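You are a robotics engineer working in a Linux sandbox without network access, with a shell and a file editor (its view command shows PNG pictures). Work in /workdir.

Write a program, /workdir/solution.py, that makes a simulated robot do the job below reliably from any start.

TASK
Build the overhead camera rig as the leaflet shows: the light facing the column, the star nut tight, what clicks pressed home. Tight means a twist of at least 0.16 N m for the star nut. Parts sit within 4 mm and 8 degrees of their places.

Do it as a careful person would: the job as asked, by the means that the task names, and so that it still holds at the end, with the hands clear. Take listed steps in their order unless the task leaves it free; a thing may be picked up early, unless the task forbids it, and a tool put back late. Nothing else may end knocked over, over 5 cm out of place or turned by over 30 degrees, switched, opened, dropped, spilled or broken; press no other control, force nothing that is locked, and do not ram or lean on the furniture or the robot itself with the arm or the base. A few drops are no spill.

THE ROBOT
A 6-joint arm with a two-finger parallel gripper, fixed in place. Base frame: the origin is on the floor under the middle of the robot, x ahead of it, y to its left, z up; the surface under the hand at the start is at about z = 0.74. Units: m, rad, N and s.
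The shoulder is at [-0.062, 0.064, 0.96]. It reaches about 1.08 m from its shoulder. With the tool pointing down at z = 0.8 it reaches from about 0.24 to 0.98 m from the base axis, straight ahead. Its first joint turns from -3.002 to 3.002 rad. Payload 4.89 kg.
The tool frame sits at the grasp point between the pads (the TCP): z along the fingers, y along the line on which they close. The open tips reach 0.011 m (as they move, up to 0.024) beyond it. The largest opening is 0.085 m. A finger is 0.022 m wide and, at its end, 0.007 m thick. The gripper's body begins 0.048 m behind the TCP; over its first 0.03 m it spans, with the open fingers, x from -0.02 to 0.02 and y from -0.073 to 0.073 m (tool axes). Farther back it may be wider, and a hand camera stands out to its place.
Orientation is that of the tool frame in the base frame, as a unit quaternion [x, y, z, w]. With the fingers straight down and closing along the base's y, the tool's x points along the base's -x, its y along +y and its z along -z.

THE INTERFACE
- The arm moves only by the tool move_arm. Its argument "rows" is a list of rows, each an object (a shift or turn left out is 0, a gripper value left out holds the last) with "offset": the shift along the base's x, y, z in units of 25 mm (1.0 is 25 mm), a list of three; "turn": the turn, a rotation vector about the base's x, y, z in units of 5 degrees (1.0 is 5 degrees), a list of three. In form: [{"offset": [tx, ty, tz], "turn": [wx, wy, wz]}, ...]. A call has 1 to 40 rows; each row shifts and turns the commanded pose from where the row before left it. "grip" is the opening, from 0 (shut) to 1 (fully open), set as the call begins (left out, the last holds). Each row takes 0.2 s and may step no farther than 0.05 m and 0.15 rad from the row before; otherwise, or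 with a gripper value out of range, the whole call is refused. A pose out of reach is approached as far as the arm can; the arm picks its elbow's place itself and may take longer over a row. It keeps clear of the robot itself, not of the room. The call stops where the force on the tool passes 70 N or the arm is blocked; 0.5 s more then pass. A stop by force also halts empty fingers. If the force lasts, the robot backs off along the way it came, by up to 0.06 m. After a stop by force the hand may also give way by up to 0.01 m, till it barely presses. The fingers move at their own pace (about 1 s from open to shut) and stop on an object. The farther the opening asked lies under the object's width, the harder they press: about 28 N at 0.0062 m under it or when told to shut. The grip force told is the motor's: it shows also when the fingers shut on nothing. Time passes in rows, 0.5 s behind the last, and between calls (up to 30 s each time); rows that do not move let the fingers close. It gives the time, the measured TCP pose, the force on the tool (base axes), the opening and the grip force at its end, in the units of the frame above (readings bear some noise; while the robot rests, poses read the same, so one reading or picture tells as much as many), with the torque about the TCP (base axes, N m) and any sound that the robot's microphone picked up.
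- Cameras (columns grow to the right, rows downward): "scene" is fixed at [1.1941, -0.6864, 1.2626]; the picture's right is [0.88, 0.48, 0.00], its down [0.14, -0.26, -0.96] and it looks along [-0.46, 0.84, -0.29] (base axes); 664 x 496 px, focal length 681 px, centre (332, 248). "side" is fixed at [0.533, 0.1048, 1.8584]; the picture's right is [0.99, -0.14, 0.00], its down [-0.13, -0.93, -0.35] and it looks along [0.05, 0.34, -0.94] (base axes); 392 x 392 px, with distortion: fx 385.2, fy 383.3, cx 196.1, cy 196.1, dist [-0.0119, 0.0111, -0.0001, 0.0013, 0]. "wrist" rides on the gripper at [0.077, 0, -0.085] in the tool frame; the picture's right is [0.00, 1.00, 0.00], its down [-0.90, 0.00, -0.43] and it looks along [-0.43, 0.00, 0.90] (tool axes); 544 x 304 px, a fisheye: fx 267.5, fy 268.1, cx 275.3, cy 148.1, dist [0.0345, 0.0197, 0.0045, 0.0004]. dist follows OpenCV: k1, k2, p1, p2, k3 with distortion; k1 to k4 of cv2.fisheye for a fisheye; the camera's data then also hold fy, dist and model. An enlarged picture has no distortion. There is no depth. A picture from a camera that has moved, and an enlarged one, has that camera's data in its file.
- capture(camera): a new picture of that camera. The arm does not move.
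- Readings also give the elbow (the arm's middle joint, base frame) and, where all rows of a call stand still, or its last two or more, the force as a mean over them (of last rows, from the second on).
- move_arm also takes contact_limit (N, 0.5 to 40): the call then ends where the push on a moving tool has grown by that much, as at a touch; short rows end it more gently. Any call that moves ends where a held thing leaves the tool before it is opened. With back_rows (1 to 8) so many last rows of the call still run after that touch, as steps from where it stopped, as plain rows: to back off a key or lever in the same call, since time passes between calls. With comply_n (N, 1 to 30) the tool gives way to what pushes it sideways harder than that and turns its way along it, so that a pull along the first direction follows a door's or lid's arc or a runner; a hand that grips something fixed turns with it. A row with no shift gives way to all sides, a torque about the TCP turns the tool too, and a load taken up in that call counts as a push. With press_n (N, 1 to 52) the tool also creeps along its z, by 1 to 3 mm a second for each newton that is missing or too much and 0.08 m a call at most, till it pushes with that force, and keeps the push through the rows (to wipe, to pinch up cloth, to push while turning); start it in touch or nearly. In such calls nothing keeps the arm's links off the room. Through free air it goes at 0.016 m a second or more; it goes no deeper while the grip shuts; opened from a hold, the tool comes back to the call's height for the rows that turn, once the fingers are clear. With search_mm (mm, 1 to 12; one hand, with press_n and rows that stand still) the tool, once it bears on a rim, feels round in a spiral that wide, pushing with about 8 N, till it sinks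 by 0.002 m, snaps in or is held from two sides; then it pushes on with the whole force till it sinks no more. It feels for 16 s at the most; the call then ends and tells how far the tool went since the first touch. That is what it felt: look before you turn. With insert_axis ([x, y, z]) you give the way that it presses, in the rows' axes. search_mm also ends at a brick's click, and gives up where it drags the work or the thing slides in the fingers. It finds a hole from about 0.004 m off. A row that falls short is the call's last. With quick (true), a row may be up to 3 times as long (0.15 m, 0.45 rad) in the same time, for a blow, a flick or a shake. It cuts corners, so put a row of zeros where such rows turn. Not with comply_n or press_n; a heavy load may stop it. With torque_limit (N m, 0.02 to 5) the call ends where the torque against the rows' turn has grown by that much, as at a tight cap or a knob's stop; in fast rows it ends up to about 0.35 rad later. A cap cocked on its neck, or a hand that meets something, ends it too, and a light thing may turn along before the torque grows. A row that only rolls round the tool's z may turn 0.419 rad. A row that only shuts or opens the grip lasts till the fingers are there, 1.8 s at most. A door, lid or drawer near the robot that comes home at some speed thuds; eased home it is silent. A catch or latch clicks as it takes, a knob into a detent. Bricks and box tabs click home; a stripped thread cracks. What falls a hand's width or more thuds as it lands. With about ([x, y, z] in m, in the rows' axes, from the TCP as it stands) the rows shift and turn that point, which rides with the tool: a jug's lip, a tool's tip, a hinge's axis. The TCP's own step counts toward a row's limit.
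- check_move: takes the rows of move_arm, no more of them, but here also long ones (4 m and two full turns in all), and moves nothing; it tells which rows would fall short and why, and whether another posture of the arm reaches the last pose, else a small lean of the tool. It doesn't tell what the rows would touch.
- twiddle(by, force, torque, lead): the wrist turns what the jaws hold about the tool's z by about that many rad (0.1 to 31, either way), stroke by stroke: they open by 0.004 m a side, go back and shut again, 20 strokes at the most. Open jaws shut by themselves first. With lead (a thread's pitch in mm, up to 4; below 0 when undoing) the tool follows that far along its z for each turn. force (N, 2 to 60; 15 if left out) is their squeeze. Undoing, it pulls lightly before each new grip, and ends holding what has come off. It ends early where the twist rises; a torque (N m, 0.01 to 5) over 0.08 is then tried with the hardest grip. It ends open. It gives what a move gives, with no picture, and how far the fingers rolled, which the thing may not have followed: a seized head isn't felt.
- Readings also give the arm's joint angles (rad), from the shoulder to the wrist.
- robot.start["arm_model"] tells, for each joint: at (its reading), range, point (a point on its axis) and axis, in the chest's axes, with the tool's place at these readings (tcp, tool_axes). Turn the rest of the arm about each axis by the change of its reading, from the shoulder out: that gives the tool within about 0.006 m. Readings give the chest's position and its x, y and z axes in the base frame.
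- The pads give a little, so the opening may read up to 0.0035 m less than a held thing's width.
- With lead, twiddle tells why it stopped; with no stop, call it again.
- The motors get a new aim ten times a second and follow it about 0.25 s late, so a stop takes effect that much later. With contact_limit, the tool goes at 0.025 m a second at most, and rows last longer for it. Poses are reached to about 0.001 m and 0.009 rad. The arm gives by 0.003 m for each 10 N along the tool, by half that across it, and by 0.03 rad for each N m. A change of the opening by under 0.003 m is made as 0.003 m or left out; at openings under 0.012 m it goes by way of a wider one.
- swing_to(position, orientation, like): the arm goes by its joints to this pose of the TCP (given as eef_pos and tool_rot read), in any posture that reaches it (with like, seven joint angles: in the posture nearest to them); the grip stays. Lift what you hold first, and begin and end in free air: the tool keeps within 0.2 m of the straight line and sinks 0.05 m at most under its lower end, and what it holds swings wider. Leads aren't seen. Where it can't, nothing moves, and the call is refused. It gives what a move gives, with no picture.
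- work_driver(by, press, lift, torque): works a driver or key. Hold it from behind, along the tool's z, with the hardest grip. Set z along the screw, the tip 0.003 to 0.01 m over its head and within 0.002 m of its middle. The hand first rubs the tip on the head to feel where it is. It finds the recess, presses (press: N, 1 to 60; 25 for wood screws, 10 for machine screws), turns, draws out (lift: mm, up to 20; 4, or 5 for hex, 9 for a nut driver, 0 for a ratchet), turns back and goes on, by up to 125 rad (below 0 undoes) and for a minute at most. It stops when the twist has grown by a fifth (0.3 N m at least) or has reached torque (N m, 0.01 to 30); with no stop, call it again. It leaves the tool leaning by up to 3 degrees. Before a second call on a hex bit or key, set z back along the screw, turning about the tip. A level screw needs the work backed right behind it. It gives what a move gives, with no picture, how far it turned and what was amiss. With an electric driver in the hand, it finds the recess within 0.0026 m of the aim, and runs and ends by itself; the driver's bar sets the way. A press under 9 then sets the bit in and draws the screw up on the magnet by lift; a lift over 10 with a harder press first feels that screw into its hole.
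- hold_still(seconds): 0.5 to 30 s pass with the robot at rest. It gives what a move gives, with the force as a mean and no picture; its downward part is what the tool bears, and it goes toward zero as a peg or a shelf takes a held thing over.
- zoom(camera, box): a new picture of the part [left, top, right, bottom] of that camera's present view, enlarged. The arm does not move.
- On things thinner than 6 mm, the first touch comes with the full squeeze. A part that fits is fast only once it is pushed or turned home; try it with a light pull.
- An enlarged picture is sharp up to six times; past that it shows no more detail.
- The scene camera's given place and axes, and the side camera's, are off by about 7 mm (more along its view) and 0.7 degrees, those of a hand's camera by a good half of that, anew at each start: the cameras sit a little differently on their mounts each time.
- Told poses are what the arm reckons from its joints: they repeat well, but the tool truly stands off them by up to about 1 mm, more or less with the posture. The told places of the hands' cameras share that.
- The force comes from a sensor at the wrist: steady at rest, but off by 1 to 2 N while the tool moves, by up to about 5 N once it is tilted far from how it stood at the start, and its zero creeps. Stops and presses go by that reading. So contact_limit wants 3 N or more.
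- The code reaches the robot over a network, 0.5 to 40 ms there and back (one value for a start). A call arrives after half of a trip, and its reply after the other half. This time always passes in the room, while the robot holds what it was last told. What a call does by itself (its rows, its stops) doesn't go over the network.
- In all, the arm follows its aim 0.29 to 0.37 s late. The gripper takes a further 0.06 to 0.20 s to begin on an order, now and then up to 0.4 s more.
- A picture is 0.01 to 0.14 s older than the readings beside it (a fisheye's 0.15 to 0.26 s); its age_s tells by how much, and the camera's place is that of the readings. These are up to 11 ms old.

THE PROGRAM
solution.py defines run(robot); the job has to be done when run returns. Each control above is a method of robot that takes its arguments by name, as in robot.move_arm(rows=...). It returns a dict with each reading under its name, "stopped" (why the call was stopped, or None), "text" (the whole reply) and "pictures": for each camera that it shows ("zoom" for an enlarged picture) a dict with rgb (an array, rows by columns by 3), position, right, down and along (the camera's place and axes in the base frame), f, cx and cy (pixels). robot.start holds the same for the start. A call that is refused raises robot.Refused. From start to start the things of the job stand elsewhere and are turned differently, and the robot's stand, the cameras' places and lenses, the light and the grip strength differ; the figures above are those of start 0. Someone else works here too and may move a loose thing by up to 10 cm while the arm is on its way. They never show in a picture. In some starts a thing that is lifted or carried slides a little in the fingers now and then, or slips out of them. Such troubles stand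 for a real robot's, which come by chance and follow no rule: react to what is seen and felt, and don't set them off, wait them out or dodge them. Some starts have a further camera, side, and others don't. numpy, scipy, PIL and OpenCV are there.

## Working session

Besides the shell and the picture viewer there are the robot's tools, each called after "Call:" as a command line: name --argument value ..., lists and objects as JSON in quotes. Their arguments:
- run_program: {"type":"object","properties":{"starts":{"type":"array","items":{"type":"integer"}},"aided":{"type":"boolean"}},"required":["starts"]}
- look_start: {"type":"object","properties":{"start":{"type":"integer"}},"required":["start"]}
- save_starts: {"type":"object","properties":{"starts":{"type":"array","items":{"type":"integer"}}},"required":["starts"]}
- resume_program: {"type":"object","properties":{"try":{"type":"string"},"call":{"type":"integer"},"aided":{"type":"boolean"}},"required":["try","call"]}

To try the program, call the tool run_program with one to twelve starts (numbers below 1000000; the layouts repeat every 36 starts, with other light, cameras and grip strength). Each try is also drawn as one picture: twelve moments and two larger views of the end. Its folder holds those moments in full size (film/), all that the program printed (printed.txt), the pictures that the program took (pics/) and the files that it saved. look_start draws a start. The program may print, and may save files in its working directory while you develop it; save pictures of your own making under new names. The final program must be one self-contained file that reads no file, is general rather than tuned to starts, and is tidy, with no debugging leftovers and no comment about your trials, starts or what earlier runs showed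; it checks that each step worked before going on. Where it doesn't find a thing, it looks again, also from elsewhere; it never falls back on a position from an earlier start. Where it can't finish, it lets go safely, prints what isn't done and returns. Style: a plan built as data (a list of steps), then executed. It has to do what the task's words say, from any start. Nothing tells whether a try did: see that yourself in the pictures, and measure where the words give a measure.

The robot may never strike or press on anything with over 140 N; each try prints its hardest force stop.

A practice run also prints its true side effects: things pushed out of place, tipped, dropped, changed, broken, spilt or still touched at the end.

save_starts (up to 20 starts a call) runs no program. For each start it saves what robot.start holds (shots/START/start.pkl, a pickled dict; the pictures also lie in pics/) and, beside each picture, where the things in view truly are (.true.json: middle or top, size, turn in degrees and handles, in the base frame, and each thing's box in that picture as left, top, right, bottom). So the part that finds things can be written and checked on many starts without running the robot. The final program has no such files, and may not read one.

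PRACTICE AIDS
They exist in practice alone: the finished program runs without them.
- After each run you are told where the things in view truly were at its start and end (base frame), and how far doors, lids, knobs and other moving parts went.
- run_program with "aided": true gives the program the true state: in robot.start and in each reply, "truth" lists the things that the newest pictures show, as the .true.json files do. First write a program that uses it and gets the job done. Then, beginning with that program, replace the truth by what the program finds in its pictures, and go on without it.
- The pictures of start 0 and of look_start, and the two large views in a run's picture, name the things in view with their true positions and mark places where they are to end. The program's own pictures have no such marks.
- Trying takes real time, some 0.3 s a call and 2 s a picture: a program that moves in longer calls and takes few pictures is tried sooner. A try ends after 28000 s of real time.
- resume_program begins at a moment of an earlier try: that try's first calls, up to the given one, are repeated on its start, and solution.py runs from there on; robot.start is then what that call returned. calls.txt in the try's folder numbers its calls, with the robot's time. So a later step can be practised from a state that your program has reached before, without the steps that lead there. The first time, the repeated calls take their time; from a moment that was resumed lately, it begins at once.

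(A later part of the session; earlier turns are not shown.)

```bash
cd /workdir; cat dev/g_bench.py dev/h_plan.py
```

```text
# ---------------------------------------------------------------- what is where

class Bench:
    """The table's frame and the latest pose of every part."""

    def __init__(self, table, base):
        self.table, self.base, self.poses, self.rig = table, base, {}, [STAND]

    def seat(self, step):
        """The pose at which the step's part belongs."""
        return self.poses[step.onto] @ pose(None, np.array(step.at) * MM)

    def at_seat(self, part, T=None):
        """Whether the part, as noted or at pose T, is in its seat or on top of it."""
        step, T = STEP_FOR[part], self.poses.get(part) if T is None else T
        if T is None or step.onto not in self.rig:
            return False
        x, y, z = part.middle(inv(self.seat(step)) @ T) - part.centre
        return np.hypot(x, y) < 0.025 and -0.02 < z < step.depth * MM + 0.02

    def room(self, margin=0):
        """Table tops; then wall, leaflet with its ledge, the neighbours' things and the pedestal, with a margin."""
        tops = (Solids.box((-2, -0.32, -0.06), (2, 0.1, 0)) + Solids.box((-2, -0.9, -0.06), (-0.485, 0, 0))
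                + Solids.box((0.485, -0.9, -0.06), (2, 0, 0)))
        around = (Solids.box((-2, 0.02, -1), (2, 1, 2)) + Solids.box((-0.24, -0.026, 0.147), (0.24, 0.1, 0.17))
                  + Solids.box((-0.235, -0.002, -0.16), (0.235, 0.05, 0.17)).at(shifted(turned(X, -6), (0, 0, 0.31)))
                  + Solids.box((-2, -0.9, 0), (-0.65, 0.1, 0.3)) + Solids.box((0.63, -0.9, 0), (2, 0.1, 0.3)))
        return (tops + around.grown(margin)).at(self.table) + Solids.box(self.base - (0.2, 0.2, 1), self.base + (0.14, 0.2, -0.14))

    def things(self, without=(), margin=0):
        """The parts as solids; the loose ones with a margin."""
        return sum((part.solids.at(T).grown(margin * (part in LOOSE and part not in self.rig))
                    for part, T in self.poses.items() if part not in without), Solids())

    def obstacles(self, *without):
        return self.room(4 * MM) + self.things(without, 1.5 * MM)

    def hiders(self, *without):
        return self.room() + sum((part.core.at(T) for part, T in self.poses.items() if part not in without), Solids())

    def floor(self, points):
        """The points set down on whatever bears the parts: table, boards or stand."""
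        bearers, points = self.things(without=LOOSE), points * (1, 1, 0) + TABLE_HEIGHT * Z
        heights = [height * (bearers.distance(points + (height - MM) * Z) < 0) for height in (8 * MM, 18 * MM)]
        return points + np.maximum(*heights)[..., None] * Z

    def feet(self, step=0.007, near=None, within=np.inf):
        """Points where something may rest."""
        points = carry(self.table, grid(np.arange(-0.62, 0.62, step), np.arange(-0.36, 0.02, step), [0]))
        return self.floor(points if near is None else points[np.linalg.norm((points - near)[:, :2], axis=1) < within])

    def free_spots(self, part, near, keep_out=Solids()):
        """Two level places, well apart and away from the table's edge, with the most room around them."""
        feet = self.floor(carry(self.table, grid(np.arange(-0.42, 0.43, 0.015), np.arange(-0.265 + part.radius, -0.07, 0.012), [0])))
        rim = self.floor(feet[:, None] + spin(Z, np.arange(12) * np.pi / 6)[..., 0] * (part.radius + 5 * MM))
        feet = feet[(np.ptp(rim[..., 2], axis=1) < MM) & (keep_out.distance(feet) > part.radius + 0.01)]
        others = np.concatenate([carry(T, other.hull) for other, T in self.poses.items() if other is not part]) - feet[:, None]
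        room = np.linalg.norm(others[..., :2], axis=-1) + 2 * np.maximum(0.025 - others[..., 2], 0) + (others[..., 2] < 3 * MM)
        room = np.minimum(room.min(axis=1), 0.02 - 0.7 * carry(inv(self.table), feet)[:, 1])
        worth, spots = np.minimum(room, 0.12) - 0.05 * np.linalg.norm(feet - near, axis=1) - (room < part.radius + 0.01), []
        while len(spots) < 2 and (worth > -0.5).any():
            spots.append(feet[worth.argmax()])
            worth[np.linalg.norm(feet - spots[-1], axis=1) < 0.12] = -1
        return spots

    def likelihood(self, part, fit):
        """A fit's quality, lessened if the part would hover, sink into something or share room with another."""
        if self.at_seat(part, fit.pose):
            return fit.quality
        hull = carry(fit.pose, part.hull)
        gap = self.hiders(part).distance(hull).min()
        shared = (self.things(without=[part, *BOARDS]).distance(hull) < 2 * MM).mean()
        usual = any(abs(fit.pose[2, :3] @ rest[2]) > 0.9 for rest in part.rests[:1])
        return fit.quality * (1 - 0.4 * ramp(abs(gap), 3 * MM, 8 * MM)) * ramp(shared, 0.6, 0.25) * (1 if usual else 0.85)

    def identify(self, parts, views, feet, rng, wrong=()):
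        """Finds these parts in the views, the surest first, but not at poses known to be wrong."""
        for part in parts:
            self.poses.pop(part, None)
        fits = [(part, fit) for part in parts for fit in search(part, views, feet, rng, self.hiders())
                if not any(part is other and part.differ(fit.pose, T)[0] < 0.012 for other, T in wrong)]
        while fits:
            scores = [self.likelihood(part, fit) for part, fit in fits]
            if max(scores) < 0.25:
                break
            found, fit = fits[np.argmax(scores)]
            self.poses[found] = found.righted(fit.pose)
            fits = [(part, fit) for part, fit in fits if part is not found]

    def built_on(self, base):
        """A part of the rig and all that it bears."""
        members = [base]
        for step in PLAN:
            if step.onto in members and step.part in self.poses and (step.part in self.rig or self.at_seat(step.part)):
                members.append(step.part)
        return members

    def move(self, base, T):
        """Notes a new pose of a part of the rig; what is built on it goes with it."""
        change = T @ np.linalg.inv(self.poses[base])
        self.poses.update({member: change @ self.poses[member] for member in self.built_on(base)})


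# ---------------------------------------------------------------- grasps

SIDE_GAP, LIFT = 3 * MM, 0.025
Holds = namedtuple('Holds', 'poses widths backs costs')  # poses: of the tool in the part's frame; backs: lengths of the approach
Reach = namedtuple('Reach', 'costs poses q')  # for each hold: its cost at some place, its best equal and the posture


def run_up(part, holds, widths):
    """How far the tool has to draw back from each hold for its fingers to be clear of the part."""
    points = carry(inv(holds), part.hull)
    nearest = np.where(np.abs(points[..., 0]) < 0.03, points[..., 2], 1).min(axis=-1)
    return np.clip(tip_reach(widths) - nearest + 0.016, 0.035, 0.09)


@cache
def holds_of(part):
    """The ways to hold a part, its symmetry left out."""
    groups = []
    for rank, (middle, axis, width) in enumerate(part.holds):
        width, around = width * MM, 360 // part.turns if axis is Z else 360 if part.turns == 1 else 181
        lean, sign, depth = grid(np.radians(np.arange(0, around, 15)), [1, -1], np.array([2, 6, 10, 15]) * MM).T
        z, y = spin(axis, lean) @ (-X if axis is Z else -Z), sign[:, None] * axis
        holds = pose(np.stack([np.cross(y, z), y, z], axis=-1), np.multiply(middle, MM) + z * (depth - tip_reach(width))[:, None])
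        body = (part.solids.distance(carry(holds, HAND_BALLS[:, :3])) - HAND_BALLS[:, 3]).min(axis=1)
        free = (body > 5 * MM) & (finger_gap(holds, width + 4 * SIDE_GAP, part.solids) > 1.5 * MM)
        costs = 0.3 * rank + ((depth - 15 * MM) / (10 * MM)) ** 2
        groups.append((holds[free], np.full(free.sum(), width), run_up(part, holds[free], width), costs[free]))
    return Holds(*map(np.concatenate, zip(*groups)))


def access(hand, tools, width, back, rise, world, least=0.5 * MM):
    """For each tool pose at which to take or leave something: the cost of its best posture, and that posture."""
    costs, best = np.full(len(tools), np.inf), np.zeros((len(tools), 6))
    which = np.flatnonzero(tools[:, 2, 2] < 0.1)
    usable, q = hand.postures(tools[which])
    which, opening, backward = which[usable], width + 2 * SIDE_GAP, -tools[:, :3, 2] * np.reshape(back, (-1, 1))
    gap, slack = np.ones(len(q)), np.ones(len(q))
    for share, lift, fingers in ((0, 0, opening), (0, 0, width), (1, 0, opening), (0.4, 0, opening), (0, rise, width)):
        if not len(q):
            return costs, best
        there = shifted(tools[which], share * backward[which] + lift * Z)
        posture = hand.arm.joints(there, np.sign(q[:, 4]))
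        slack = np.where(np.abs(posture - q).max(axis=1) < 0.8, np.minimum(slack, hand.arm.slack(posture)), -1)
        body = arm_gap(hand.arm, np.where(slack[:, None] > 0, posture, q), world)
        gap = np.minimum(gap, np.minimum(finger_gap(there, fingers, world), body / 2))
        keep = (gap > least) & (slack > 0)
        which, q, gap, slack = which[keep], q[keep], gap[keep], slack[keep]
    lean = angle_between(tools[which, :3, 2], -Z)
    cost = 2.5 * ramp(gap, 6 * MM, 0) ** 2 + 2 * ramp(slack, 0.25, 0) + 0.6 * lean ** 2 + 0.05 * hand.effort(q) + 0.3 * (q[:, 4] < 0)
    order = np.argsort(-cost)
    costs[which[order]], best[which[order]] = cost[order], q[order]
    return costs, best


def reach(hand, part, T, rise, world, wanted=True):
    """How well each of the part's holds, or each of the wanted ones, can be used on the part at pose T."""
    holds = holds_of(part)
    equals = part.symmetries[None] @ holds.poses[:, None]
    costs, q = np.full(equals.shape[:2], np.inf), np.zeros(equals.shape[:2] + (6,))
    for width in np.unique(holds.widths):
        group = (holds.widths == width) & wanted
        found = access(hand, T @ equals[group].reshape(-1, 4, 4), width, np.repeat(holds.backs[group], part.turns), rise, world)
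        costs[group], q[group] = found[0].reshape(-1, part.turns), found[1].reshape(-1, part.turns, 6)
    best = np.arange(len(costs)), costs.argmin(axis=1)
    return Reach(costs[best] + holds.costs / 2, equals[best], q[best])


# ---------------------------------------------------------------- the plan

# at: where the part's origin ends on the part that takes it (mm); depth: how far it goes in (mm); weight: the part's (N);
# force: the hardest push (N); lean: of that push toward the column (rad); clicks: it is heard going home; twist: N m
Step = namedtuple('Step', 'part onto at depth weight force lean clicks twist', defaults=[0, False, 0])
PLAN = [
    Step(BLACK_COLUMN, STAND, at=(-95, 0, 18), depth=26, weight=1.2, force=36, clicks=True),
    Step(SILVER_COLUMN, BLACK_COLUMN, at=(0, 0, 95), depth=21, weight=1.0, force=36, clicks=True),
    Step(BOOM, SILVER_COLUMN, at=(0, 0, 65), depth=35, weight=1.6, force=14),
    Step(NUT, SILVER_COLUMN, at=(0, 0, 85), depth=15, weight=0.2, force=36, twist=0.28),
    Step(WEIGHT, BOOM, at=(-66, 0, 14), depth=40, weight=3.9, force=10),
    Step(CAMERA, BOOM, at=(120, 0, -10.5), depth=24.5, weight=1.6, force=8),
    Step(BATTERY, CAMERA, at=(0, 0, 58.5), depth=5, weight=0.5, force=34, lean=0.36, clicks=True),
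    Step(MICROPHONE, BOOM, at=(57, 0, 14), depth=13, weight=0.8, force=34, clicks=True),
    Step(WINDSCREEN, MICROPHONE, at=(0, 0, 40), depth=20, weight=0.1, force=14),
    Step(LIGHT, STAND, at=(95, 55, 18), depth=16, weight=0.6, force=36, clicks=True),
]
STEP_FOR = {step.part: step for step in PLAN}
HOVER, PITCH, THREAD, REGRASP = 0.01, 1 * MM, 7.4 * MM, 2.0
Transfer = namedtuple('Transfer', 'cost hold width back q stopover')  # stopover: where to set the part down, if not at its seat


def seat_costs(hand, bench, step):
    """The cost of each hold for putting the step's part in place."""
    costs = reach(hand, step.part, bench.seat(step), step.depth * MM + HOVER, bench.obstacles(step.part)).costs
    return np.where(holds_of(step.part).poses[:, 2, 2] > -0.99, np.inf, costs) if step.twist else costs


def stopovers(hand, bench, part, near, keep_out=Solids()):
    """Poses in which the part may be set down, and for each the costs of the holds."""
    poses, costs, world = [], [], bench.obstacles(part)
    for spot in bench.free_spots(part, near, keep_out):
        for rest in part.rests:
            level, on_end = np.abs(rest[2]).max() > 0.99, abs(rest[2, 2]) > 0.99
            for degrees in range(0, 360 // part.turns if on_end else 360, 45) if level else ():
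                poses.append(part.laid(bench.table[:3, :3] @ spin(Z, np.radians(degrees)) @ rest, spot))
                rolls = part.turns == ROUND and not on_end
                costs.append(reach(hand, part, poses[-1], LIFT, world).costs + 0.8 * rolls)
    return poses, np.reshape(costs, (len(poses), len(holds_of(part).costs)))


def plan_transfer(hand, bench, part, final=None, keep_out=Solids(), whim=0.0):
    """How to take a part next: for its seat, given the holds' final costs, directly or by stopovers; else just to set it aside."""
    holds, T = holds_of(part), bench.poses[part]
    here = reach(hand, part, T, LIFT, bench.obstacles(part))
    first = here.costs + whim * hand.rng.random(len(here.costs))
    totals, places = [first + (np.inf if final is None else final)], [None]
    if totals[0].min() > first.min() + REGRASP + (0 if final is None else final.min()) or 2 + REGRASP < totals[0].min():
        poses, costs = stopovers(hand, bench, part, part.middle(T), keep_out)
        onward = np.zeros(len(poses))
        if final is not None and poses:
            onward = (costs + final).min(axis=1)
            hops = np.array([(costs + row).min(axis=1) for row in costs]) + REGRASP
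            for _ in range(3):
                onward = np.minimum(onward, (hops + onward).min(axis=1))
        totals, places = totals + list(first + costs + onward[:, None] + REGRASP), places + poses
    place, k = np.unravel_index(np.argmin(totals), np.shape(totals))
    return Transfer(totals[place][k], here.poses[k], holds.widths[k], holds.backs[k], here.q[k], places[place])


def plan_hold(hand, bench, part, rise=0, extra=0):
    """How to take hold of a part that stays where it is, or nearly."""
    holds, here = holds_of(part), reach(hand, part, bench.poses[part], rise, bench.obstacles(part))
    k = np.argmin(here.costs + extra)
    if (here.costs + extra)[k] == np.inf:
        raise Setback(f'there is no way to take hold of the {part.name}')
    return Transfer(here.costs[k], here.poses[k], holds.widths[k], holds.backs[k], here.q[k], None)


def awkwardness(hand, bench, stand, bound):
    """How hard the remaining steps would be with the stand at this pose; infinite once it passes the bound."""
    trial = copy(bench)
    trial.poses = {part: T for part, T in bench.poses.items() if part in bench.rig + BOARDS}
    trial.move(STAND, stand)
    steps, total = [step for step in PLAN if step.part not in bench.rig], 0
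    for step in steps:
        trial.poses[step.part] = seat = trial.seat(step)
        way = np.concatenate([carry(shifted(seat, rise * Z), step.part.hull) for rise in (0, step.depth * MM + HOVER)])
        total += 6 * ramp(bench.room().distance(way).min(), 12 * MM, 0) ** 2
    for step in steps[::-1]:
        if total < bound:
            total += max(seat_costs(hand, trial, step).min() - 1, 0)
        del trial.poses[step.part]
    return total if total < bound else np.inf


def between(A, B, shares):
    """Poses on the straight way from A to B."""
    return pose(spin(rotvec(B[:3, :3] @ A[:3, :3].T), shares) @ A[:3, :3], A[:3, 3] + np.outer(shares, B[:3, 3] - A[:3, 3]))


def plan_shift(hand, bench):
    """The least shift of the stand that leaves room to build, if one is needed: its goal, what it sweeps, the parts in its way."""
    now, table = bench.poses[STAND], bench.table
    best, shift = awkwardness(hand, bench, now, np.inf), None
    moves = grid(np.array([0, -25, 25]) * MM, np.arange(0, -0.121, -0.015), np.radians([0, -14, 14, -28, 28, -45, 45, -70, 70]))
    prices = 1.5 + 20 * np.hypot(moves[:, 0], moves[:, 1]) + 3 * np.abs(moves[:, 2])
    picks = reach(hand, STAND, now, 0, bench.obstacles(STAND)).costs
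    fixed = bench.room() + bench.things(without=LOOSE + [STAND])
    outline = STAND.points[STAND.points[:, 2] < 2 * MM][::3] + 5 * MM * Z
    for k in np.argsort(prices)[1:]:
        if prices[k] >= best:
            break
        goal = shifted(pose(spin(Z, moves[k, 2]) @ now[:3, :3], now[:3, 3]), table[:3, :3] @ (*moves[k, :2], 0))
        way = between(now, goal, np.linspace(0, 1, 9))
        gaps = fixed.distance(carry(way, outline)).min(axis=1)
        if (inv(table) @ goal)[1, 3] < -0.25 or gaps.min() < min(gaps[0] - MM, 3 * MM):
            continue
        swept = sum((STAND.solids.at(T) for T in way), Solids())
        blockers = [part for part, T in bench.poses.items()
                    if part in LOOSE and part not in bench.rig and swept.distance(carry(T, part.hull)).min() < 4 * MM]
        price = prices[k] + REGRASP * len(blockers)
        total = price + awkwardness(hand, bench, goal, best - price)
        if total < best and (picks + reach(hand, STAND, goal, 0, bench.obstacles(*bench.rig, *blockers)).costs).min() < np.inf:
            best, shift = total, (goal, swept, blockers)
    return shift
```

```bash
cd /workdir; cat dev/j_job.py
```

```text
# ---------------------------------------------------------------- doing the work

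PAD_FRICTION, LIGHT_PULL = 0.75, 3.0
PLAY = np.radians(3.2)  # how far the nut drags the boom round, through the play of the joints


class Builder:
    """Carries out the plan."""

    def __init__(self, robot):
        self.hand = hand = Hand(robot)
        pictures = robot.start['pictures']
        self.bench = Bench(find_table([pictures['scene'], pictures['wrist']], hand.arm.base).pose, hand.arm.base)
        self.scout, self.planned_for, self.fast = Scout(hand, self.bench), None, set()
        self.setbacks = self.surveyed = self.reviews = 0

    def go(self, tool, q):
        """Travels to a tool pose near the given posture."""
        goal = self.hand.arm.joints(tool, np.sign(q[4]))
        if self.hand.arm.slack(goal) < -0.03 or not self.hand.travel(goal, self.bench.obstacles(), self.bench.table):
            raise Setback('there is no free way')

    def opening_for(self, part, tool, width, back):
        """The widest useful opening with which the fingers pass freely to or from a hold."""
        way, world = shifted(np.tile(tool, (4, 1, 1)), -np.outer(np.linspace(0, back, 4), tool[:3, 2])), self.bench.obstacles(part)
        openings = np.minimum(width + 2 * (SIDE_GAP + np.arange(5) * MM), FULL_OPENING)
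        gaps = [min(finger_gap(way, opening, world).min(), (opening - width) / 2 - 3 * MM) for opening in openings]
        return openings[np.argmax(gaps + 0.05 * openings)]

    def take(self, part, transfer, views):
        """Shuts the fingers on a part, after a last look at it."""
        hand, bench = self.hand, self.bench
        tool = bench.poses[part] @ transfer.hold
        opening = self.opening_for(part, tool, transfer.width, transfer.back)
        hand.grip(opening)
        self.go(shifted(tool, -transfer.back * tool[:3, 2]), transfer.q)
        hand.rest()
        near = part.hull[np.linalg.norm(part.hull - transfer.hold[:3, 3], axis=1) < 0.1]
        view, hiders = hand.snap(carry(bench.poses[part], near)), bench.hiders(part)
        fit = refine(part, bench.poses[part], views + [view], hiders, FINE, leeway(3, 0.3 if part is STAND else 5))
        last = refine(part, fit.pose, [view], hiders, FINE[-1:])
        if last.quality < 0.55 * fit.quality and last.shown > 25:
            raise Setback(f'the {part.name} has moved')
        bench.poses[part], tool = fit.pose, fit.pose @ transfer.hold
        hand.slide(shifted(tool, -(transfer.back - 0.008) * tool[:3, 2]), 0.05)
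        hand.slide(tool, 0.02, contact_limit=6)
        if not hand.stopped:
            hand.grip(0)
        if hand.squeeze < 5 or abs(hand.width + part.squash - transfer.width) > 4.5 * MM + part.squash / 3:
            hand.grip(opening)
            hand.withdraw(transfer.back)
            raise Setback(f'the fingers did not get hold of the {part.name}')
        hand.load = Load(part, inv(hand.tool) @ bench.poses.pop(part), hand.width + part.squash)

    def lift(self, height):
        self.hand.feel_to(shifted(self.hand.tool, height * Z), limit=15)
        self.scout.check_load()

    def release(self):
        """Lets go of the load where it is and draws back."""
        hand, (part, grip, width) = self.hand, self.hand.load
        back = run_up(part, inv(grip), width)
        self.bench.poses[part], hand.load = hand.tool @ grip, None
        hand.grip(self.opening_for(part, hand.tool, width, back))
        hand.withdraw(back)

    def placement(self, T, rise):
        """Of the equal ways to bring the load down to pose T, the best one's cost, turn and posture."""
        part, grip, width = self.hand.load
        tools, back = T @ part.symmetries @ inv(grip), run_up(part, inv(grip), width)
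        costs, q = access(self.hand, tools, width, back, rise[2], self.bench.obstacles(), least=-1.5 * MM)
        return costs.min(), part.symmetries[costs.argmin()], q[costs.argmin()]

    def hover(self, T, rise, points=()):
        """Brings the load over a pose and measures it there; returns its turn and a view that shows the points, too."""
        hand = self.hand
        for _ in range(3):
            cost, symmetry, q = self.placement(T, rise)
            if cost == np.inf:
                break
            self.go(shifted(T, rise) @ symmetry @ inv(hand.load.grip), q)
            before, view = hand.load.grip, self.scout.check_load(points)
            distance, angle = hand.load.part.differ(before, hand.load.grip)
            if distance < 4 * MM and angle < 0.08:
                return symmetry, view
        raise Setback(f'the {hand.load.part.name} cannot be put there as it is held')

    def set_down(self, T):
        """Stands the load at a pose on the table and lets go of it."""
        hand = self.hand
        symmetry, _ = self.hover(T, LIFT * Z)
        hand.settle_at(shifted(T, 8 * MM * Z) @ symmetry @ inv(hand.load.grip))
        hand.slide(shifted(hand.tool, -14 * MM * Z), 0.005, contact_limit=3)
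        hand.require_load()
        self.release()

    def height(self, step):
        """How far the load is above its seat."""
        return (inv(self.bench.seat(step)) @ self.hand.tool @ self.hand.load.grip)[2, 3]

    def way_in(self, step):
        """The direction in which the step's part is pressed."""
        return self.bench.poses[STAND][:3, :3] @ spin(Y, step.lean) @ -Z

    def line_up(self, step):
        """Brings the load just over its seat, checking both on the way."""
        hand, bench, depth = self.hand, self.bench, step.depth * MM
        seat = bench.seat(step)
        mouth = carry(seat, grid([-0.02, 0.02], [-0.02, 0.02], [depth - 0.02, depth]))
        symmetry, view = self.hover(seat, (depth + HOVER) * seat[:3, 2], mouth)
        hiders = bench.hiders(step.onto) + step.part.solids.at(hand.tool @ hand.load.grip)
        fit = refine(step.onto, bench.poses[step.onto], [view], hiders, FINE, leeway(0.7, 0.2))
        if fit.quality > 0.4:
            bench.move(step.onto, fit.pose)
        elif fit.quality < 0.12 and fit.shown > 60:
            raise Setback(f'the {step.onto.name} has moved')
        hand.settle_at(bench.seat(step) @ pose(None, (depth + 3 * MM) * Z) @ symmetry @ inv(hand.load.grip))

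    def lower(self, step):
        """Feels the load down into its seat, searching for the opening if it meets the rim."""
        hand, down = self.hand, -self.bench.seat(step)[:3, 2]
        entered = THREAD + 3 * MM if step.twist else np.clip(step.depth / 2, 4, 6) * MM
        for attempt in range(4):
            for height, speed in ((step.depth * MM - 7 * MM, 0.005), (-1.5 * MM, 0.01)):
                if self.height(step) > max(height, -1.5 * MM) + MM:
                    hand.slide(shifted(hand.tool, (self.height(step) - height) * down), speed, contact_limit=4 + attempt)
                    if hand.stopped:
                        break
            hand.require_load()
            if self.height(step) < entered:
                return
            if attempt in (1, 2):
                hand.bear(down, 9, search_mm=4)
                hand.bear(down, 1)
        hand.slide(shifted(hand.tool, (self.height(step) - step.depth * MM - HOVER) * down), 0.03)
        raise Setback(f'the {step.part.name} did not find its way in')

    def press(self, step):
        """Pushes the load home as hard as the hold allows; True if something clicked."""
        hand, before = self.hand, self.hand.clicks
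        if step.clicks or step.twist:
            hand.push(self.way_in(step), min(step.force, PAD_FRICTION * hand.squeeze), lambda: hand.clicks > before)
        elif self.height(step) > 1.5 * MM:
            hand.push(self.way_in(step), step.force, lambda: self.height(step) < 0)
        hand.require_load()
        hand.load = hand.load._replace(grip=inv(hand.tool) @ shifted(hand.tool @ hand.load.grip, max(-self.height(step), 0) * Z))
        return hand.clicks > before

    def tamp(self, step):
        """Presses a part that stands in its seat with the shut finger tips."""
        hand, bench, before = self.hand, self.bench, self.hand.clicks
        top = carry(bench.poses[step.part], step.part.corners[:, 2].max() * Z[None])
        heading, lean, roll = np.radians(grid(np.arange(0, 360, 45), [0, 15, 30], np.arange(0, 360, 45))).T
        rot = spin(Z, heading) @ spin(Y, np.pi - lean) @ spin(Z, roll)
        tools = pose(rot, top - rot[..., 2] * tip_reach(0))
        costs, q = access(hand, tools, 0, 0, LIFT, bench.obstacles(step.part))
        k = np.argmin(costs + 3 * lean)
        if costs[k] == np.inf:
            raise Setback(f'there is no way to press on the {step.part.name}')
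        hand.grip(0)
        self.go(shifted(tools[k], LIFT * Z), q[k])
        hand.slide(shifted(tools[k], -4 * MM * Z), 0.01, contact_limit=4)
        hand.push(self.way_in(step), step.force, lambda: hand.clicks > before)
        hand.slide(shifted(hand.tool, LIFT * Z), 0.05)

    def secure(self):
        """Tries the column with a light pull at the nut, and presses home any joint of it that has let go."""
        hand, bench, nut = self.hand, self.bench, STEP_FOR[NUT]
        weight = sum(step.weight for step in PLAN if step.part in bench.rig or bench.at_seat(step.part))
        for _ in range(5):
            if not hand.load:
                views = self.scout.view_seat(nut)
                self.scout.sits(nut, views)
                self.take(NUT, plan_hold(hand, bench, NUT), views)
            if hand.tug(weight + LIGHT_PULL):
                hand.pops = 0
                return
            if not self.press(nut):
                self.release()
                self.tamp(nut)
        raise Setback('the column does not hold')

    def free_roll(self):
        """The range of the last joint within which the hand can turn where it is."""
        hand = self.hand
        q = np.tile(hand.q, (121, 1))
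        q[:, 5] = np.linspace(hand.arm.low[5] + 0.1, hand.arm.high[5] - 0.1, len(q))
        world = self.bench.obstacles(BOOM, SILVER_COLUMN)
        gaps = np.minimum(arm_gap(hand.arm, q, world), finger_gap(hand.arm.tool(q), hand.load.width + 3 * SIDE_GAP, world))
        blocked = q[gaps < min(2 * MM, gaps[np.abs(q[:, 5] - hand.q[5]).argmin()] - MM), 5]
        return max([q[0, 5], *blocked[blocked < hand.q[5]] + 0.05]), min([q[-1, 5], *blocked[blocked > hand.q[5]] - 0.05])

    def unwind(self):
        """Takes the twist off the nut; if it has made a joint of the column let go, squares that up and presses it home."""
        if self.hand.twist > 0.12:
            self.hand.roll(-0.025)
        if self.hand.pops:
            self.hand.roll(-PLAY, 0.012)
            self.secure()

    def regrip(self, step, height):
        """Opens, turns back by whole points of the star, goes down to the nut's height and shuts again."""
        hand, point = self.hand, np.pi / 3
        self.unwind()
        back = np.floor((hand.q[5] - self.free_roll()[0]) / point) * point
        hand.grip(hand.load.width + 3 * SIDE_GAP)
        hand.roll(-back, 0.4, self.height(step) - height)
        hand.grip(0)
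        if abs(hand.width - hand.load.width) > 3 * MM:
            raise Setback('the fingers have lost the star nut')

    def screw(self, step):
        """Runs the held nut down, stroke by stroke, and tightens it."""
        hand, height = self.hand, self.height(step)
        for _ in range(60):
            if self.free_roll()[1] - hand.q[5] < 0.8:
                self.regrip(step, max(height, 0))
            start, end = hand.q[5], self.free_roll()[1]
            stroke = min(end - start, 5.2)
            if hand.twist < 0.07:
                hand.roll(stroke, 0.13, stroke / 2 / np.pi * PITCH, torque_limit=0.07)
            for creep in range(60):
                if hand.twist >= step.twist:
                    self.unwind()
                    return self.secure()
                if end - hand.q[5] < 0.03 or (creep > 8 and hand.twist < 0.07):
                    break
                hand.roll(0.025 if hand.twist > 0.15 else 0.05)
            height -= (hand.q[5] - start) / 2 / np.pi * PITCH
            if height < -THREAD:
                break
        raise Setback('the star nut does not get tight')

    def set_aside(self, part, keep_out=Solids()):
        views = self.scout.locate(part)
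        transfer = plan_transfer(self.hand, self.bench, part, None, keep_out, self.setbacks / 2)
        if transfer.cost == np.inf:
            raise Setback(f'the {part.name} cannot be moved out of the way')
        self.take(part, transfer, views)
        self.lift(LIFT)
        self.set_down(transfer.stopover)

    def make_room(self):
        """Draws the stand clear of the wall, if the rig cannot be built where it is."""
        hand, bench = self.hand, self.bench
        for _ in range(5):
            if self.planned_for is not None and STAND.differ(self.planned_for, bench.poses[STAND])[0] < 5 * MM:
                return
            shift = plan_shift(hand, bench)
            if shift is None:
                self.planned_for = bench.poses[STAND]
                return
            goal, swept, blockers = shift
            for part in blockers:
                self.set_aside(part, swept)
            now, there = bench.poses[STAND], reach(hand, STAND, goal, 0, bench.obstacles(*bench.rig))
            self.take(STAND, plan_hold(hand, bench, STAND, extra=there.costs), [])
            hand.follow(between(now, goal, np.linspace(0, 1, 26)[1:]) @ inv(hand.load.grip), contact_limit=35)
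            self.release()
            bench.poses[STAND], moved = now, bench.poses[STAND]
            bench.move(STAND, moved)
            self.scout.measure_stand()

    def clear_for(self, part):
        """Sets aside a neighbour that keeps the fingers from a part."""
        hand, bench = self.hand, self.bench
        T, loose = bench.poses[part], [other for other in bench.poses if other in LOOSE and other not in [part, *bench.rig]]
        for other in sorted(loose, key=lambda other: np.linalg.norm(other.middle(bench.poses[other]) - part.middle(T)))[:3]:
            if reach(hand, part, T, LIFT, bench.obstacles(part, other)).costs.min() < np.inf:
                return self.set_aside(other, part.solids.at(T).grown(0.06))
        raise Setback(f'there is no way to take the {part.name}')

    def bring(self, step):
        """Takes the step's part and brings it into its seat; False if it only got as far as a stopover."""
        hand, bench, part = self.hand, self.bench, step.part
        views = self.scout.locate(part)
        across, height, tilt, turn = self.scout.misfit(step, bench.poses[part])
        if across < 3.5 * MM and -5 * MM < height < step.depth * MM - 2 * MM and max(tilt, turn) < 0.12:
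            upright = np.where(holds_of(part).poses[:, 2, 2] < -0.99, 0, np.inf if step.twist else 0.3)
            self.take(part, plan_hold(hand, bench, part, 4 * MM, upright), views)
            if step.clicks and hand.tug(step.weight + LIGHT_PULL / (3 if part is BATTERY else 1)):
                self.fast.add(part)
        else:
            rise = max(LIFT, bench.at_seat(part) * (step.depth * MM + HOVER - height))
            transfer = plan_transfer(hand, bench, part, seat_costs(hand, bench, step), whim=self.setbacks / 2)
            if transfer.cost == np.inf:
                self.clear_for(part)
                return False
            self.take(part, transfer, views)
            self.fast.discard(part)
            self.lift(rise)
            if transfer.stopover is not None:
                self.set_down(transfer.stopover)
                return False
            self.line_up(step)
        if part not in self.fast:
            self.lower(step)
        return True

    def make_fast(self, step):
        """Goes on until the step's click has been heard and every joint that let go is home again."""
        hand = self.hand
        for attempt in range(3):
            if hand.clicks < step.clicks and hand.pops and NUT in self.fast:
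                self.secure()
                self.release()
            if hand.clicks >= step.clicks or not step.clicks or step.part in self.fast:
                return self.fast.add(step.part)
            if attempt < 2:
                self.tamp(step)
        raise Setback(f'the {step.part.name} did not click')

    def advance(self, step):
        """Takes the step's part one move nearer to its seat; adds it to the rig once it is seen to sit."""
        hand, bench, scout, part = self.hand, self.bench, self.scout, step.part
        if not scout.measure_seat(step):
            if step.onto is not STAND:
                bench.rig = [member for member in bench.rig if member not in bench.built_on(step.onto)]
            raise Setback(f'the {step.onto.name} is not in its place')
        self.make_room()
        placed = bench.at_seat(part) and (part in self.fast or not (step.clicks or step.twist))
        if not (placed and scout.sits(step, scout.view_seat(step))):
            if not self.bring(step):
                return
            if step.twist:
                self.screw(step)
                self.fast.add(part)
            elif part not in self.fast and self.press(step) and not hand.pops:
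                self.fast.add(part)
            self.release()
            if not scout.sits(step, scout.view_seat(step)):
                raise Setback(f'the {part.name} does not sit')
        self.make_fast(step)
        bench.rig.append(part)
        hand.clicks, hand.pops = 0, 0 if NUT in self.fast else hand.pops
        self.setbacks = self.surveyed = 0

    def review(self):
        """Looks the finished rig over; a part that does not seem to sit any more is taken off the list of what is done."""
        bench, steps = self.bench, [step for step in PLAN if step.onto in (BOOM, CAMERA, MICROPHONE)]
        points = np.concatenate([carry(bench.poses[part], part.hull[::4]) for part in [BOOM] + [step.part for step in steps]])
        views = self.scout.inspect(BOOM, carry(inv(bench.poses[BOOM]), points), 3)
        for step in steps:
            if step.onto not in bench.rig or not self.scout.sits(step, views):
                bench.rig.remove(step.part)

    def let_go(self):
        """Frees the hand: leaves the load in its seat if it is in there, else sets it down on the table."""
        hand, bench = self.hand, self.bench
        if not hand.load:
            return
        hand.rest()
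        part, step = hand.load.part, STEP_FOR.get(hand.load.part)
        T = hand.tool @ hand.load.grip
        if not hand.holds_load():
            hand.load = None
            if step and not bench.at_seat(part, T):
                return self.scout.look_around()
            bench.poses[part] = T
            return hand.spread(bench.obstacles())
        if not step or (bench.at_seat(part, T) and self.height(step) < step.depth * MM):
            return self.release()
        poses, _ = stopovers(hand, bench, part, hand.tool[:3, 3])
        self.set_down(min(poses, key=lambda T: self.placement(T, LIFT * Z)[0] + self.setbacks * hand.rng.random()))

    def missing(self):
        return [step for step in PLAN if step.part not in self.bench.rig]

    def proceed(self):
        """Does the next thing that is due; False when nothing is left."""
        self.let_go()
        if STAND not in self.bench.poses:
            self.scout.explore()
        elif self.setbacks >= self.surveyed + 3:
            self.surveyed = self.setbacks
            self.scout.look_around()
        elif self.missing():
            self.advance(self.missing()[0])
        elif self.reviews < 3:
            self.review()
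            self.reviews += 1 if self.missing() else 3
        else:
            return False
        return True

    def leave(self):
        """Frees the hand and takes it clear of the work; False while it is not."""
        self.let_go()
        if STAND in self.bench.poses:
            self.scout.stand_back()
        return False

    def persist(self, action, rounds, patience):
        """Repeats an action as long as it has more to do, and tries it again after a setback."""
        for _ in range(rounds):
            try:
                if not action():
                    return
            except Setback as setback:
                print(setback)
                self.setbacks += 1
                if self.setbacks > patience:
                    return


def run(robot):
    builder = Builder(robot)
    builder.persist(builder.proceed, rounds=120, patience=10)
    builder.persist(builder.leave, rounds=6, patience=20)
    if builder.missing():
        print('not done:', ', '.join(step.part.name for step in builder.missing()))
```

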